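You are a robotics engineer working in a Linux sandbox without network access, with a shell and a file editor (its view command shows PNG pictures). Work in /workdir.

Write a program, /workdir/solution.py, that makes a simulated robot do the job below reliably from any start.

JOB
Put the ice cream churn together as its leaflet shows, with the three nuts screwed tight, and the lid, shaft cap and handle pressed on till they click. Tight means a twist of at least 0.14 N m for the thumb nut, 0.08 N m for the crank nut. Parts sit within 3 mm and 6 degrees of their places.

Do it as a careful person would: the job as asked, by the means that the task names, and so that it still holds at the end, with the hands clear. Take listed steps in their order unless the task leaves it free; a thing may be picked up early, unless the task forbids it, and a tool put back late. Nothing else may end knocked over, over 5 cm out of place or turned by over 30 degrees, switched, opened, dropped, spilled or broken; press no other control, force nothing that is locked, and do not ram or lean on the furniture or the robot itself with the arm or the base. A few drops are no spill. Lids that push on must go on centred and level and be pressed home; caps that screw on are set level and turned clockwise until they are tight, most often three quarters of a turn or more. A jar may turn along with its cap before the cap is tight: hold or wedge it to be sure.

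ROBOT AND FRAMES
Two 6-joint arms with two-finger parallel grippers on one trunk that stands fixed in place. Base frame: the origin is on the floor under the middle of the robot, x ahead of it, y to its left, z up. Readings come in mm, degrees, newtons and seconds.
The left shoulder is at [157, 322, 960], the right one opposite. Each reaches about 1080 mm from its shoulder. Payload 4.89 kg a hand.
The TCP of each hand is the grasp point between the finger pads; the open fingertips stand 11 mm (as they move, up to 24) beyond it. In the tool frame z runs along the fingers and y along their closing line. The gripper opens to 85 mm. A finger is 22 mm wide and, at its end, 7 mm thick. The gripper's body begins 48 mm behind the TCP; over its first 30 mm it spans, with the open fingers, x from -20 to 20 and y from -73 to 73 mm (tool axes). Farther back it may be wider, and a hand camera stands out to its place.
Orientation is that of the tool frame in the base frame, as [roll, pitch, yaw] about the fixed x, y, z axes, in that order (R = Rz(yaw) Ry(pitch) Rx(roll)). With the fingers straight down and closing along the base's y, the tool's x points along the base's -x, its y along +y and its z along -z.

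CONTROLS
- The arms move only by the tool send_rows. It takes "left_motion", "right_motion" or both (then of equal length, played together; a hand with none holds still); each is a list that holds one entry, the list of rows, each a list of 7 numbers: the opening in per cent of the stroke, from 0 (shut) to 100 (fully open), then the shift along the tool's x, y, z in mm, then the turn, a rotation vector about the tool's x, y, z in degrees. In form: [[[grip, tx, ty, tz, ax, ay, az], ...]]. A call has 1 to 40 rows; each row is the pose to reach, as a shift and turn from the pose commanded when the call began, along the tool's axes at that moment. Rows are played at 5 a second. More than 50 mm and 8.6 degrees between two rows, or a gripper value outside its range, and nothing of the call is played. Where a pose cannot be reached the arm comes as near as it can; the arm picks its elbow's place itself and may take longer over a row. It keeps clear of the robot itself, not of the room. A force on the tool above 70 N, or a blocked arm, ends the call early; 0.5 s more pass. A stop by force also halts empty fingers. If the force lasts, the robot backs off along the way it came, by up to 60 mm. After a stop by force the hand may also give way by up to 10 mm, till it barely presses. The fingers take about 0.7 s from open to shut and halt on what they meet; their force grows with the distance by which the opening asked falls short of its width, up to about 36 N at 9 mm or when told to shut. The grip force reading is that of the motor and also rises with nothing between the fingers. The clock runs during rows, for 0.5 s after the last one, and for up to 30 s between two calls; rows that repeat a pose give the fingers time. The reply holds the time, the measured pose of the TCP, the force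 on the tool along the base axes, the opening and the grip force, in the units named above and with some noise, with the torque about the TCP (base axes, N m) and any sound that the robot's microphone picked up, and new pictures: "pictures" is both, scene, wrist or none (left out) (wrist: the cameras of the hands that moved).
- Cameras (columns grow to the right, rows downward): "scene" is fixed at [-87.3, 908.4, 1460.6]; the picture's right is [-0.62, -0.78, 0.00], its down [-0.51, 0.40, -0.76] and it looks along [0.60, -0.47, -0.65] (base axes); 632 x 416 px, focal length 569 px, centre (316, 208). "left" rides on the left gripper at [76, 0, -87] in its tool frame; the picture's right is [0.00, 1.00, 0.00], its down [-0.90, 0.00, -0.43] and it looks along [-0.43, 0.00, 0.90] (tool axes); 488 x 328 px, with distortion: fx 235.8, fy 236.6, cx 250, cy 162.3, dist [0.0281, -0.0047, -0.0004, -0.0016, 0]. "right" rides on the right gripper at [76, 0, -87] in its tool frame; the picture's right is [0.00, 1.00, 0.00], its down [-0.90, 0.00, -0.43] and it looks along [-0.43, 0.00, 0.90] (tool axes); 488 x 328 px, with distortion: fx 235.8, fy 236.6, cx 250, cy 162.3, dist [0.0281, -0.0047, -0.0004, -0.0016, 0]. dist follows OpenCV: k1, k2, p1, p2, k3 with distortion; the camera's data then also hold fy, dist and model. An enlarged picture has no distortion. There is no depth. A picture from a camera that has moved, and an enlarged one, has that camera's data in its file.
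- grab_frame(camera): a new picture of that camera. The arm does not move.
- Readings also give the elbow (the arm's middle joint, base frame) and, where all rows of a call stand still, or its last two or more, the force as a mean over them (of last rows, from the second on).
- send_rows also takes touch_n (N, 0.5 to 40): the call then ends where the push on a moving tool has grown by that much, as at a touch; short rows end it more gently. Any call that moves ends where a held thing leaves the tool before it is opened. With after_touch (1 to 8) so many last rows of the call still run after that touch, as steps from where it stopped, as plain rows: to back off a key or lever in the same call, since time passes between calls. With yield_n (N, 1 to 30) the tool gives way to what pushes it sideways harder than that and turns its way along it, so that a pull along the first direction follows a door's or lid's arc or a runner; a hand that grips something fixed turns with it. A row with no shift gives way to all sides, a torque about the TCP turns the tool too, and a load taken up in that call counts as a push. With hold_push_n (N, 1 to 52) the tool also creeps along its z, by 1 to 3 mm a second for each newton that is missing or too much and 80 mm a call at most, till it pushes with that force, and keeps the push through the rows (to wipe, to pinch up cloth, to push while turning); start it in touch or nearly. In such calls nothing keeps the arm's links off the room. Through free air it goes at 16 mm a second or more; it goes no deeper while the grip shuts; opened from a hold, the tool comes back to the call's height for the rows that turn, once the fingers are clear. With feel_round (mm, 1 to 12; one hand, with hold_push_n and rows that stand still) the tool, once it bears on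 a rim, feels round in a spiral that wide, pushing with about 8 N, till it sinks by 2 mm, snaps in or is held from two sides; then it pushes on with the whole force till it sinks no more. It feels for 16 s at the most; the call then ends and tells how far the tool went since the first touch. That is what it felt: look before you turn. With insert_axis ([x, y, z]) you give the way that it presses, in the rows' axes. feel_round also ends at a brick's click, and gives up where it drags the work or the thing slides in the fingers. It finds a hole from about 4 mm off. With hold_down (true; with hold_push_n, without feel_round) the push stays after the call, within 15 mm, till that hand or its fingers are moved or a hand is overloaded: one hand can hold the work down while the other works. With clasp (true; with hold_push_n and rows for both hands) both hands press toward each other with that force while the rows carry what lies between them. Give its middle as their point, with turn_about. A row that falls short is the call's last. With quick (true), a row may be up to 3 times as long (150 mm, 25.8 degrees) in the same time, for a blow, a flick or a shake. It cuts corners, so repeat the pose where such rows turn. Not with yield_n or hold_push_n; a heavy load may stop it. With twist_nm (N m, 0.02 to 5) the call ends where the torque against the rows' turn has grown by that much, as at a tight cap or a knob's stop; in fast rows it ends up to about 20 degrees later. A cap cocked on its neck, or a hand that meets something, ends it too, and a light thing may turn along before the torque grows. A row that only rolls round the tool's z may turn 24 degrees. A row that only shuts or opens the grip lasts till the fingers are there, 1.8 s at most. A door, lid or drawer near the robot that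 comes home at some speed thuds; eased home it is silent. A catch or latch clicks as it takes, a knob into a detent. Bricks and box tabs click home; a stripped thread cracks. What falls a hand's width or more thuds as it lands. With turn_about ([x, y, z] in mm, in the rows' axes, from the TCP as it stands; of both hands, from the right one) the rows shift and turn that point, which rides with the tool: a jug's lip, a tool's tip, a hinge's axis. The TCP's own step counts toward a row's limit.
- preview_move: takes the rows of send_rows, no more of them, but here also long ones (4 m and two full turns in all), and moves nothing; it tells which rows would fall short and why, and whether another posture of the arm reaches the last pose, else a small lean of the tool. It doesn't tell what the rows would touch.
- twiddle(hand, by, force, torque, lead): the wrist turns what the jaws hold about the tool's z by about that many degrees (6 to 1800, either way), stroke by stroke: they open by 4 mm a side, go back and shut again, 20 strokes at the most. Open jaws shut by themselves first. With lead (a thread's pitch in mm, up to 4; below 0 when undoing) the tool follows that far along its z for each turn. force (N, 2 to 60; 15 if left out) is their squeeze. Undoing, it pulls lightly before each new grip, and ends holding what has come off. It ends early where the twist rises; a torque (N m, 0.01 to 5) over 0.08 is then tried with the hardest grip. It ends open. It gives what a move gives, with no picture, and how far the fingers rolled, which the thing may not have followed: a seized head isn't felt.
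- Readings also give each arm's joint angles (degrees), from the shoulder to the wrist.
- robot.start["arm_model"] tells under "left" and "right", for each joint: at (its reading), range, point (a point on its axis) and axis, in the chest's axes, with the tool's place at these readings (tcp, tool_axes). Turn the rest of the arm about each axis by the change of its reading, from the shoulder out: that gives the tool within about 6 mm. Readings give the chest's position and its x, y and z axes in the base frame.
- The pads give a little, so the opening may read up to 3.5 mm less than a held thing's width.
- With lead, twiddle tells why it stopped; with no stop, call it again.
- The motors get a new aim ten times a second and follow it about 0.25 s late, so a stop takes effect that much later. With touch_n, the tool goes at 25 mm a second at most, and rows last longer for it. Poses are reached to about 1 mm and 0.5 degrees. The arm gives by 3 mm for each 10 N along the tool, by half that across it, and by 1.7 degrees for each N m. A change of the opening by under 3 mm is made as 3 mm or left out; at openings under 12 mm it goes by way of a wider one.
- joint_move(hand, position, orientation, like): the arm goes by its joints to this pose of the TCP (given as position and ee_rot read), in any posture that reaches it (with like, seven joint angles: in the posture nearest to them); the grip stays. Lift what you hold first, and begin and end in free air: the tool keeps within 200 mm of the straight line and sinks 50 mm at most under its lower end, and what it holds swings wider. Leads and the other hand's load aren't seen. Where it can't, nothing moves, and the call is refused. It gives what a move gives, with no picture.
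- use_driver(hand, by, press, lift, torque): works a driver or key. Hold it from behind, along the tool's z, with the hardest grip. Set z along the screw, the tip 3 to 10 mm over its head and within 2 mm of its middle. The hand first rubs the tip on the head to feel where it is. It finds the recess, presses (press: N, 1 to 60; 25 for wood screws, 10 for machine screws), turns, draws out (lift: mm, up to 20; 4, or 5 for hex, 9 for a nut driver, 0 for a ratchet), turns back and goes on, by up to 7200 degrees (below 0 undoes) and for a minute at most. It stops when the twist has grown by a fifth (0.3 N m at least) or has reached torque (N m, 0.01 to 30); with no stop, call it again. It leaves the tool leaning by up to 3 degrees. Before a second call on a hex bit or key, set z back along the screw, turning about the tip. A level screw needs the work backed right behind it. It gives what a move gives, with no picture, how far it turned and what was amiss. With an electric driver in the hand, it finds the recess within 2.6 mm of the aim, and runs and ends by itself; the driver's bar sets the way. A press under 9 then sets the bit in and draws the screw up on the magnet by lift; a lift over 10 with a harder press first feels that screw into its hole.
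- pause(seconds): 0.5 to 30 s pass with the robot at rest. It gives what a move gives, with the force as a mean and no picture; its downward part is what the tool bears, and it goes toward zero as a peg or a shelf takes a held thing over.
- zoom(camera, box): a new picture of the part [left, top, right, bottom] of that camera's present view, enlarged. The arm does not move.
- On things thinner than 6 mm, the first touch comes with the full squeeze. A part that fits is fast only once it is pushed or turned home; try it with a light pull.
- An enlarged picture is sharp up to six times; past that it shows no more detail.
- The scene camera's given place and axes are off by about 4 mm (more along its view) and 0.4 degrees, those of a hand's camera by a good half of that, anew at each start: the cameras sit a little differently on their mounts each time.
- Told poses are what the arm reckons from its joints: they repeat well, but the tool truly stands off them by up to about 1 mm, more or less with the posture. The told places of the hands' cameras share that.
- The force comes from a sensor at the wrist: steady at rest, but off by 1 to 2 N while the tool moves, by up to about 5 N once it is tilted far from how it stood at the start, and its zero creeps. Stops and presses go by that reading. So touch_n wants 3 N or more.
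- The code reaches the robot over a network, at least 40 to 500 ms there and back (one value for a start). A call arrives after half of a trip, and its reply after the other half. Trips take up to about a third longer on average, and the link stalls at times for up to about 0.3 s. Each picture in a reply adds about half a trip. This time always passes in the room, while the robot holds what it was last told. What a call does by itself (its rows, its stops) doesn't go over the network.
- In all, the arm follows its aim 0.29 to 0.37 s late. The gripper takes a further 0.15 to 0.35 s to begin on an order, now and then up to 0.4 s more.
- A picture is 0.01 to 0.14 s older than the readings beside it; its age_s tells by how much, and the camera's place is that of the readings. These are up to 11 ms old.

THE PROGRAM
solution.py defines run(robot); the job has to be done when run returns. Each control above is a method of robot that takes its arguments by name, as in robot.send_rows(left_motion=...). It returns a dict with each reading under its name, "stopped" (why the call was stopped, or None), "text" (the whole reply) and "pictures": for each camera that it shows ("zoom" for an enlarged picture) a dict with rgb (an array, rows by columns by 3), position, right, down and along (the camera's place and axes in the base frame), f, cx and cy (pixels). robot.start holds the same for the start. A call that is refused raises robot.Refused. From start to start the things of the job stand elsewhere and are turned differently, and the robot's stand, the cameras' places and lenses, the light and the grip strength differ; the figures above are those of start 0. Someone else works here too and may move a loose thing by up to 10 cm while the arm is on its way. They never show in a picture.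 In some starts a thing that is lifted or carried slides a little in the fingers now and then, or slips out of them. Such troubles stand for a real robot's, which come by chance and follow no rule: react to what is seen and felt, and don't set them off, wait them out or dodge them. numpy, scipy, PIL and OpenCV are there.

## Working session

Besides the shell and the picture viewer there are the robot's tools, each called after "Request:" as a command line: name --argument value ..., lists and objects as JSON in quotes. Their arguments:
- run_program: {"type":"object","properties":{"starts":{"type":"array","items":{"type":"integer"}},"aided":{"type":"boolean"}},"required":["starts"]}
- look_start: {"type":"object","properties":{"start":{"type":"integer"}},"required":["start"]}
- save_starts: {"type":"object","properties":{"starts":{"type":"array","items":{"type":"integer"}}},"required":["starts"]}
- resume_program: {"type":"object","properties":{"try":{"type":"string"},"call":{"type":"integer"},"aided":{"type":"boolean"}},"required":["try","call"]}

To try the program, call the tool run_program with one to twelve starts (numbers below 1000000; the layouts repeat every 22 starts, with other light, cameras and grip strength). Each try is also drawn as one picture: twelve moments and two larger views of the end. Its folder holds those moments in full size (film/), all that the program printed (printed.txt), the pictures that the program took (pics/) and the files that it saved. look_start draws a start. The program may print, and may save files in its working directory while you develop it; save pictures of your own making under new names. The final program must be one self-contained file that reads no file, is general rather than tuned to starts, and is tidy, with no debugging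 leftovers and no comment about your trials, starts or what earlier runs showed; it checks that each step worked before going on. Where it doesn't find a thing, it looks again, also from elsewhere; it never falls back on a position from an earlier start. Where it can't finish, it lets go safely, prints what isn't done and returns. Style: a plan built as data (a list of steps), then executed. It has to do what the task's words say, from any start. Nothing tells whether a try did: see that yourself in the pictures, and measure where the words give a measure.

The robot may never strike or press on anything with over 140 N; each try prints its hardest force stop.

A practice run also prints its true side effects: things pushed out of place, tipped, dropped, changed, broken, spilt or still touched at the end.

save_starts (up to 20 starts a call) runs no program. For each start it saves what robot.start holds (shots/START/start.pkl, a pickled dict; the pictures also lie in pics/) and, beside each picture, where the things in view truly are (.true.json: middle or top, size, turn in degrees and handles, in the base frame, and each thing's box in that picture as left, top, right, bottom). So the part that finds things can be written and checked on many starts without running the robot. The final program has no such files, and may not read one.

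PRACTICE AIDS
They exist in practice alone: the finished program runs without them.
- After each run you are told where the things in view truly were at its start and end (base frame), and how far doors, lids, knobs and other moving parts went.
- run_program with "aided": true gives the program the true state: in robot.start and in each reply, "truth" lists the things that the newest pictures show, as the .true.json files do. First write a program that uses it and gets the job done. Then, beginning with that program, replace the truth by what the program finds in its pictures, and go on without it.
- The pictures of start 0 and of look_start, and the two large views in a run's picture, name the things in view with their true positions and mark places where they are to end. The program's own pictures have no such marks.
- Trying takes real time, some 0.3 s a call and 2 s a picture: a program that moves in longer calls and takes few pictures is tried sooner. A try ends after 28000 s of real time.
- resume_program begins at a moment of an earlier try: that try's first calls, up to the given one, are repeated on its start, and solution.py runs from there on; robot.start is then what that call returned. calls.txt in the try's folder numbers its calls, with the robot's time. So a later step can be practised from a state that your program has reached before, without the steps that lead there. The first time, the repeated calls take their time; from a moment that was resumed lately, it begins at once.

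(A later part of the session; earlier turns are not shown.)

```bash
            x, y, _ = self.table.inv()(pose.p)
            swept = min(rim_gap(tub.pose.p + (pose.p - tub.pose.p) * share) for share in (0.4, 0.7, 1))
            if self.tub_reach(pose) < 3 or swept < min(4, rim_gap(tub.pose.p)) or not (-200 < x < 0 and abs(y) < 250):
                return -np.inf
            distance, angle = apart(pose, tub.pose)
            return min(clearance(boxes_of(tub.shape, pose), columns), 40) - distance / 3 - angle / 10

        return first_or_best((swung(tub.pose, tub.pose.p, angle).shifted(reach * heading(way)) for angle in (0, 25, -25)
                              for reach in (25, 35, 45, 60, 80, 110, 140) for way in range(0, 360, 15)), merit, np.inf)[0]

    def slide_tub(self, crowding):
        """Slide the tub by its wall to a better place."""
        arm, tub, place = self.arm, self.tub, self.tub_place(crowding)
        grasp, room = first_or_best(grasps(tub, tub.grips, (0, 15, -15, 30, -30)) if place else (), lambda grasp: min(
            self.grasp_room(tub, tub.pose, grasp), self.grasp_room(tub, place, grasp)), 8)
        if room < 2:
            raise Trouble("the tub cannot be moved to a better place")
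        if self.locate(tub, grasp):
            self.close_on(tub, grasp)
            hold = arm.aim.inv() @ tub.pose
            arm.play(arm.line(arm.aim, place @ hold.inv(), step=4, swing=3), touch_n=15)
            self.relocate(tub, upright([*(arm.aim @ hold).p[:2], TABLE_Z], (arm.aim @ hold).yaw))
            arm.grip(grasp.gape)
            self.back_off()
            self.inspect(tub.pose(UP * 190), self.tub_outline())

    def make_room(self, part):
        """Move away what stands nearest to a part that the hand cannot get at."""
        balls = carried(part.shape.balls, part.pose)
        balls = np.vstack([balls + [0, 0, rise, rise / 3] for rise in (0, 40, 80)])
        gaps = {other: clearance(boxes_of(other.shape, other.pose), balls) for other in (self.tub, *self.loose(part))}
        for other in sorted((other for other in gaps if gaps[other] < 35), key=gaps.get):
            if other is self.tub:
                return self.slide_tub([part])
            if self.shunt(other):
                return None
        part.astray = True
        raise Trouble(f"the {part.name} cannot be taken where it lies")


# ---------------------------------------------------------------- putting together

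class Fitter(Handler):
    """Carries out the steps of the plan."""

    def seats(self, step):
        base = self.parts[step.onto].pose
        return [upright(base(step.seat), yaw) for yaw in step.yaws(self.parts)]

    def seat_room(self, step, goal):
        """How much room the hand has over a seat, up to what is of use."""
        part = self.parts[step.part]
        poses = [goal.shifted(UP * rise) for rise in np.linspace(5, step.entry + 22, 5)]
        gap = self.arm.gap(poses, self.obstacles(part), hand_balls(min(STROKE, part.grip.width + 9)))
        return min(gap, 6.0, self.arm.spare(*poses) / 2)

    def best_seat(self, step, hold, roll):
        """The seat that suits this hold best, coming from this roll of the wrist, and its merit."""
        def merit(seat):
            goal = seat @ hold.inv()
            room = self.seat_room(step, goal)
            pin_near = unit(level(self.arm.base - seat.p)) @ seat.R[:, 0] if step.yaws is across_tub else 0
            return room + 3 * pin_near - abs(self.arm.roll(goal) - roll) / 300 if room > 1 else -np.inf
        return first_or_best(self.seats(step), merit, np.inf)

    def direct_grasp(self, step, part):
        """The best grasp from the part's top that also serves to mount it, or None."""
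        best, now = (-np.inf, None), self.arm.roll(self.arm.aim)
        for grasp in grasps(part, [part.grip], [0]) if part.pose.tilt < 25 else ():
            room, roll = self.grasp_room(part, part.pose, grasp), self.arm.roll(part.pose @ grasp.tool)
            merit = room - abs(roll - now) / 300 - abs(roll) / 200
            if room > 1.5 and merit + 9 > best[0]:
                best = max(best, (merit + self.best_seat(step, grasp.tool.inv(), roll)[1], grasp), key=lambda pair: pair[0])
        return best[1]

    def refit(self, part, views):
        """Measure a mounted part again, within the play that it has."""
        leaning = 2.0 if part.kind in ("dasher", "crank") else 0.01
        pose, quality = self.measure(part, views, 2, 16, (1, 1, 0.2, leaning, leaning, 5))
        if quality > 0.4:
            part.pose = pose

    def study(self, step):
        """Measure the tub, and the parts that this step's part has to fit."""
        near = [self.parts[name] for name in (step.onto, step.beside) if name not in ("", "tub")]
        mouth = self.parts[step.onto].pose(step.seat) + UP * step.entry
        views = self.inspect(mouth + UP * 30, np.vstack([ball(mouth, 30)] + [ball(part.middle, 36) for part in near[-1:]]))
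        for part in near:
            self.refit(part, views)

    def fetch(self, step, part, studied):
        """Get the part into the hand, upright and held from above, with the work freshly measured."""
        for _ in range(12):
            grasp = None if part.astray else self.direct_grasp(step, part)
            if self.tub.astray:
                self.hunt(self.tub)
            elif self.tub_reach(self.tub.pose) < 0:
                self.slide_tub(self.loose() or [self.tub])
            elif part.astray:
                self.hunt(part)
            elif grasp is None:
                if not self.shunt(part):
                    self.make_room(part)
            elif not studied:
                self.study(step)
                studied = True
            elif self.locate(part, grasp):
                return self.take(part, grasp)
        raise Trouble(f"the {part.name} could not be taken")

    def foot_of(self, hover):
        """Poses low and high over a free place near the tub, from which the held part can be raised to hover."""
        part, there = self.held, (hover @ self.hold).p
        here = np.linalg.norm(level((self.arm.aim @ self.hold).p - there))
        for spot in self.spots(part, there, 0.35)[:6] if self.arm.aim.p[2] < hover.p[2] - 60 else ():
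            low, high = (hover.shifted(Pose([*spot[:2], z]).p - there) for z in (TABLE_Z + CARRY_HEIGHTS[0], there[2]))
            if np.linalg.norm(level(spot - there)) < here - 40 and min(self.free(low), self.free(high)) > MARGIN:
                return [low, high]
        return [self.raised(self.arm.aim, there[2] - TABLE_Z)]

    def bring(self, step):
        """Carry the held part over its seat and check that the work is still there. Returns the seat."""
        arm, tub = self.arm, self.tub
        seat, _ = self.best_seat(step, self.hold, arm.roll(arm.aim))
        if seat is None:
            raise Trouble(f"the hand cannot get at the seat of the {step.part}")
        hover = (seat @ self.hold.inv()).shifted(UP * (step.entry + 14))
        way = self.foot_of(hover)
        self.go(*(way if len(way) > 1 or self.route(arm.aim, way[0]) else ()), hover)
        view = self.past_hand(arm.look(self.tub_outline()))
        pose, quality = fit(tub.shape, tub.pose, [view], (2, 2, 0.2, 0.01, 0.01, 1), self.things(tub), (4, 2))
        note("bring", quality, pose.p - tub.pose.p, wrap(pose.yaw - tub.pose.yaw), truth(self, tub))  #DBG
        show(tub, pose, [view], self.things(tub))  #DBG
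        if quality < 0.4 or max(apart(pose, tub.pose)) > 2.5:
            tub.astray = True
            raise Trouble("the tub has moved")
        self.check_hold()
        return seat

'''+s[b:]
s=s.replace('''TRANSIT_Z = TABLE_Z + 180
MARGIN = 12.0
''','''TUB_STATIONS = [(yaw, [(back, height), (back, height + 50)]) for yaw, back, height in (
    (90, 60, 230), (0, 150, 200), (0, -30, 290), (-90, 90, 220), (-170, 40, 240), (170, 110, 260), (45, 120, 240),
    (-45, 120, 240), (20, 200, 160))]
CLOSE_STATIONS = [(yaw, [(100, 170), (100, 230), (60, 280), (90, 330), (20, 340)]) for yaw in (100, 0, -100, -160, 50, -50, 160)]
CARRY_HEIGHTS = (14, 28, 45, 75, 120, 150)
TRANSIT_HEIGHTS = (180, 205, 240, 280, 330)
MARGIN = 12.0
MOST_LEAN = 56
''')
open('/workdir/dev/job.py','w').write(s)

method('job','over','''
    def top_of(self, part):
        return part.pose(UP * part.shape.height)
''')
sub('job','''            top = self.over(part, 0)
            width = 14 if part.kind == "lid" else 0
''','''            top = Pose(self.top_of(part) + UP * fingertip(12), self.overhead(self.top_of(part) + UP * 15).R)
            width = 14 if part.kind == "lid" else 0
''')
sub('job','boxes, open_width(part, 7)) > 2.5','boxes, hand_balls(part.grip.width + 7)) > 2.5')
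sub('job','[open_width(part, 7)] * (len(back) + 2)','[part.grip.width + 7] * (len(back) + 2)')
sub('job','arm.grip(open_width(part, 7))','arm.grip(part.grip.width + 7)')
sub('job','self.over(part, 0).R)','tool_axes(arm.aim.yaw + 180))')
sub('job','''            self.go(swung(tool, axis, high - arm.roll(tool)).shifted(25 * UP), open_width(part, 9))''','''            self.spread(part.grip.width + 9)
            self.go(swung(tool, axis, high - arm.roll(tool)).shifted(25 * UP))''')
sub('job','''        for _ in range(2):
            views = self.inspect(self.over(part, 30 if part.shape.height < 60 else 15), ball(part.middle, part.shape.size + 16))
            if views:
                break
        else:
            raise Trouble("the tub cannot be made out")
''','''        views = self.inspect(self.top_of(part) + UP * 30, ball(part.middle, part.shape.size + 16))
''')
method('job','mount','''
    def mount(self, step):
        """Carry out one step and check it; after a mishap, take stock and try again."""
        part, self.arm.sounds = self.parts[step.part], ""
        for attempt in range(ATTEMPTS):
            try:
                if attempt:
                    self.take_stock(step, part)
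                if not part.mounted:
                    self.fetch(step, part, step.onto == "tub" and not attempt)
                    self.insert(step, self.bring(step))
                if step.finish:
                    getattr(self, step.finish)(step, part)
                self.withdraw()
                offset = self.offset(step, part)
                if offset and offset[0] < 2.5 and abs(offset[1]) < 2.0 and part.pose.tilt < 5:
                    return
                raise Trouble(f"the {part.name} is not on its seat")
            except Trouble as trouble:
                print(trouble)
                note("TROUBLE", trouble)  #DBG
        raise Trouble(f"the {part.name} could not be mounted")
''')
sub('job','MOST_LEAN = 56\n','MOST_LEAN = 56\nATTEMPTS = 8\n')
method('job','take_stock','''
    def take_stock(self, step, part):
        """After a mishap: empty the hand, and see whether a part that was let go at its seat is there."""
        if not self.held and self.arm.width == 0 and self.arm.opening > 3:
            self.arm.grip(min(STROKE, self.arm.opening + 8))
        if self.held or self.free(self.arm.aim) < MARGIN:
            self.withdraw()
        if self.held:
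            return self.put_aside()
        seat = self.seats(step)[0]
        if part.pose and (part.mounted or np.linalg.norm(level(part.pose.p - seat.p)) < 5):
            part.pose, part.mounted, part.astray = upright(seat.p, part.pose.yaw), True, False
            offset = self.offset(step, part)
            part.mounted = bool(offset) and offset[0] < 2.5 and offset[1] < step.stand + 2 and part.pose.tilt < 5
        return None
''')
sub('job','''self.obstacles(handle, crank), open_width(handle, 9))))
            self.go(way[0].shifted(35 * UP), open_width(handle, 9))''','''self.obstacles(handle, crank), hand_balls(gape))))
            self.spread(gape)
            self.go(way[0].shifted(35 * UP))''')
sub('job','arm.grip(open_width(handle, slack))','arm.grip(handle.grip.width + slack)')
sub('job','arm.grip(open_width(handle, 9))','arm.grip(gape)')
sub('job','slack = 3.0','slack, gape = 3.0, handle.grip.width + 9')
sub('job','''            views = self.inspect(self.over(handle, 30), ball(crank.middle, 60))
            if views:
                before = crank.pose
                self.refit(crank, views)
                handle.pose = crank.pose @ before.inv() @ handle.pose
''','''            views = self.inspect(self.top_of(handle) + UP * 30, ball(crank.middle, 60))
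            before = crank.pose
            self.refit(crank, views)
            handle.pose = crank.pose @ before.inv() @ handle.pose
''')
sub('job','''        fitter.calibrate()
''','')
method('find','find_part','''
def find_part(part, views, table, hue, others, riders):
    """The likeliest pose in the views of a part in its usual rest, and its score. riders: what is mounted on it."""
    best, seats = (None, 0.0), [part.pose.inv() @ rider.pose for rider in riders]
    beacons = [(rider, seat) for rider, seat in zip(riders, seats) if rider.kind in ("lid", "bridge")]
    riders = [(rider.shape, seat) for rider, seat in zip(riders, seats)]
    for beacon, seat in (*beacons, (part, part.rests[0])):
        for place in candidates(beacon, seat, views, table, hue, others, 6 if beacon is part else 1):
            best = max(best, examine(part, part.rests[0], place, views, hue, others, riders), key=lambda found: found[1])
            if best[1] > 0.8:
                return best
    return best
''')
sub('find','''        if view.within(view.project(point), 12) and not any(
                shape.hides(pose.inv()(point[None]), pose.inv()(view.camera.p))[0]
                for shape, pose in (*view.blockers, *others)):''','''        if view.within(view.project(point), 12) and not hidden_from(view.camera.p, point, (*view.blockers, *others)):''')
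sub('find','''def best_views(''','''def hidden_from(eye, point, things):
    return any(shape.hides(pose.inv()(point[None]), pose.inv()(eye))[0] for shape, pose in things)


def best_views(''')
sub('job','views, things = [], self.things(self.tub)\n','views, things = [], self.things(self.tub, *self.riders(self.tub))[:1]\n')
sub('job','views, things = [], self.things(self.tub, *self.riders(self.tub))[:1]\n','views = []\n')
sub('job','def views_round(self, centre, points, stations, count):','def views_round(self, centre, points, stations, count, screens=()):')
sub('job','things[:1]) and (','screens) and (')
sub('job','CLOSE_STATIONS, 3)','CLOSE_STATIONS, 3, self.things(part))')
open('/workdir/dev/dbg.py','a').write('''
DROPS=0
def keep(s,part,label,views,middle):
    n=getattr(s.arm.robot,'_n',0)
    vs=[dict(jpg=cv2.imencode('.png',v.rgb)[1],f=v.f,centre=v.centre,cam=_enc(v.camera),tool=_enc(v.tool),opening=s.arm.opening) for v in views]
    pickle.dump(dict(views=vs,middle=middle,name=part.name,label=label,hue=s.hue,table=_enc(s.table),leaflet=_enc(s.leaflet),truth=LAST.get('truth'),
        parts={k:(_enc(p.pose),p.mounted,p.astray) for k,p in s.parts.items()}),open(f"keep_{n:04d}_{label}.pkl",'wb'))
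def sabotage(s):
    """practice only: open the fingers somewhere on the way"""
    if not DROPS: return
    rng=LAST.setdefault('rng',np.random.default_rng(int(abs(s.table.p.sum())*100)+DROPS))
    done=LAST.setdefault('dropped',set()); LAST['fuse']=None
    if s.held.name not in done: LAST['fuse']=rng.uniform(40,190),rng.uniform(0,1)<.45,rng.uniform(0,110); LAST['scene']=s
def _drop(f,k):
    s=LAST.get('scene')
    if not(LAST.get('fuse') and s.held and k.get('quick') and k.get('left_motion')): return None
    h,late,d=LAST['fuse']; rows=k['left_motion'][0]; ps=[s.arm.aim@Pose(r[1:4],from_rotvec(r[4:]))@s.hold for r in rows]
    if ps[-1].p[2]<800: return None
    hit=[i for i,p in enumerate(ps) if (np.linalg.norm(level(p.p-ps[-1].p))<d+25 and p.p[2]>ps[-1].p[2]-10 if late else p.p[2]>min(740+h,ps[-1].p[2]-10))]
    i=hit[0]; g=min(100,(s.held_width+12)/.85); LAST['fuse']=None; LAST['dropped'].add(s.held.name); note('DROP',s.held.name,s.tub.pose.inv()(ps[i].p))
    f(**dict(k,left_motion=[rows[:i+1]+[[g]+rows[i][1:]]])); r=f(left_motion=[[[0.]*7]*2])
    r['stopped']='the held thing left the tool'; return r
''')
sub('dbg',"""            r=_f(*a,**k)
""","""            r=(DROPS and _drop(_f,k)) or _f(*a,**k)
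""")
sub('build',"    if x.endswith('.py')","    if x.startswith('drops'): src=src.replace('DROPS=0','DROPS='+x[5:])\n    if x.endswith('.py')")
sub('mock',"""    def close_on(s,part,tool):
        r=s.arm.robot; r.between=part.grip.width-1; s.log.append(part.name+(f'/{180-(part.pose@tool).tilt:.0f}' if (part.pose@tool).tilt<179 else ''))
        super().close_on(part,tool)""","""    def close_on(s,part,g):
        r=s.arm.robot; r.between=g.width-1; tool=g.tool; s.log.append(part.name+(f'/{180-(part.pose@tool).tilt:.0f}' if (part.pose@tool).tilt<179 else '')+('*' if g.width!=part.grip.width else ''))
        super().close_on(part,g)""")
sub('mock',"r.floor=s.over(part,0).p[2]" if 0 else "s.arm.robot.floor=s.over(part,0).p[2]","s.arm.robot.floor=s.top_of(part)[2]+fingertip(12)")
sub('mock',"def take_stock(s,*a): raise","def take_stock(s,*a): raise RuntimeError('trouble')")
sub('mock',"except Trouble as e: res=","except (Trouble,RuntimeError) as e: res=")
sub('mock',"f.spots(p)[3]","f.spots(p,f.table.p,.02)[3]")
sub('mock',",TRANSIT_Z)",",180)")
sub('mock',"def colour_match(*a): return 1.0","def colour_match(*a): return 1.0\ndef fit(shape,pose,*a,**k): return pose,.9")
EOF
python3 tmp/e.py; grep -n 'open_width\|TRANSIT_Z\|self.over(' dev/job.py; dev/all.sh
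```

```text
0 OK t665 calls317 pics152 carry9472 cpu47 ['first thumb nut/30', 'sw135'] [596. 285.]
1 OK t669 calls327 pics156 carry8703 cpu49 ['lid/20', 'first thumb nut/20', 'sw130'] [646. -77.]
2 OK t652 calls318 pics152 carry8976 cpu43 ['canister/40', 'sw130'] [637. -73.]
3 OK t634 calls309 pics148 carry8031 cpu45 ['sw130'] [695.  30.]
4 OK t655 calls318 pics152 carry9106 cpu47 ['canister/30', 'sw130'] [649.   5.]
5 OK t678 calls327 pics156 carry9431 cpu50 ['canister/10', 'dasher/20', 'sw130'] [775.  55.]
6 OK t633 calls309 pics148 carry7619 cpu45 ['sw130'] [599. 501.]
7 OK t666 calls327 pics156 carry8055 cpu49 ['dasher/20', 'sw130', 'crank nut/10'] [676.  -8.]
8 OK t631 calls309 pics148 carry8603 cpu46 ['sw130'] [607. 535.]
9 FAIL handle: hunt handle t641 calls306 pics143 carry10046 cpu47 ['canister/10', 'dasher/50', 'sw130', 'shaft cap/20', 'handle/12'] [762.  37.]
10 OK t660 calls319 pics152 carry9960 cpu49 ['sw130', 'small gear/10*'] [662.  57.]
11 OK t699 calls336 pics160 carry9018 cpu49 ['dasher/20', 'sw130', 'shaft cap/10', 'handle/2'] [706.  63.]
12 OK t666 calls327 pics156 carry7916 cpu48 ['sw130', 'large gear/10', 'shaft cap/30'] [724.  82.]
13 FAIL handle: hunt handle t602 calls296 pics138 carry5602 cpu41 ['dasher/10', 'sw130', 'crank nut/20', 'handle/22'] [683.  47.]
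14 OK t652 calls318 pics152 carry7617 cpu45 ['sw130', 'shaft cap/10'] [586. 435.]
15 OK t725 calls356 pics170 carry9599 cpu54 ['DRAG from [807.  16. 740.]', 'canister/10', 'dasher/30', 'lid/10', 'sw130', 'crank nut/20'] [749.   0.]
16 OK t648 calls318 pics152 carry8427 cpu47 ['sw130', 'large gear/20'] [638. 485.]
17 OK t670 calls310 pics148 carry9251 cpu42 ['sw135'] [630. 576.]
18 OK t671 calls328 pics156 carry8917 cpu53 ['sw130', 'second thumb nut/20', 'crank*'] [702.  26.]
19 OK t647 calls318 pics152 carry8325 cpu46 ['sw130', 'large gear/20'] [621. -88.]
20 OK t655 calls318 pics152 carry8014 cpu47 ['dasher/10', 'sw130'] [708. -33.]
21 OK t645 calls318 pics152 carry7070 cpu46 ['dasher/10', 'sw130'] [708.  44.]
```

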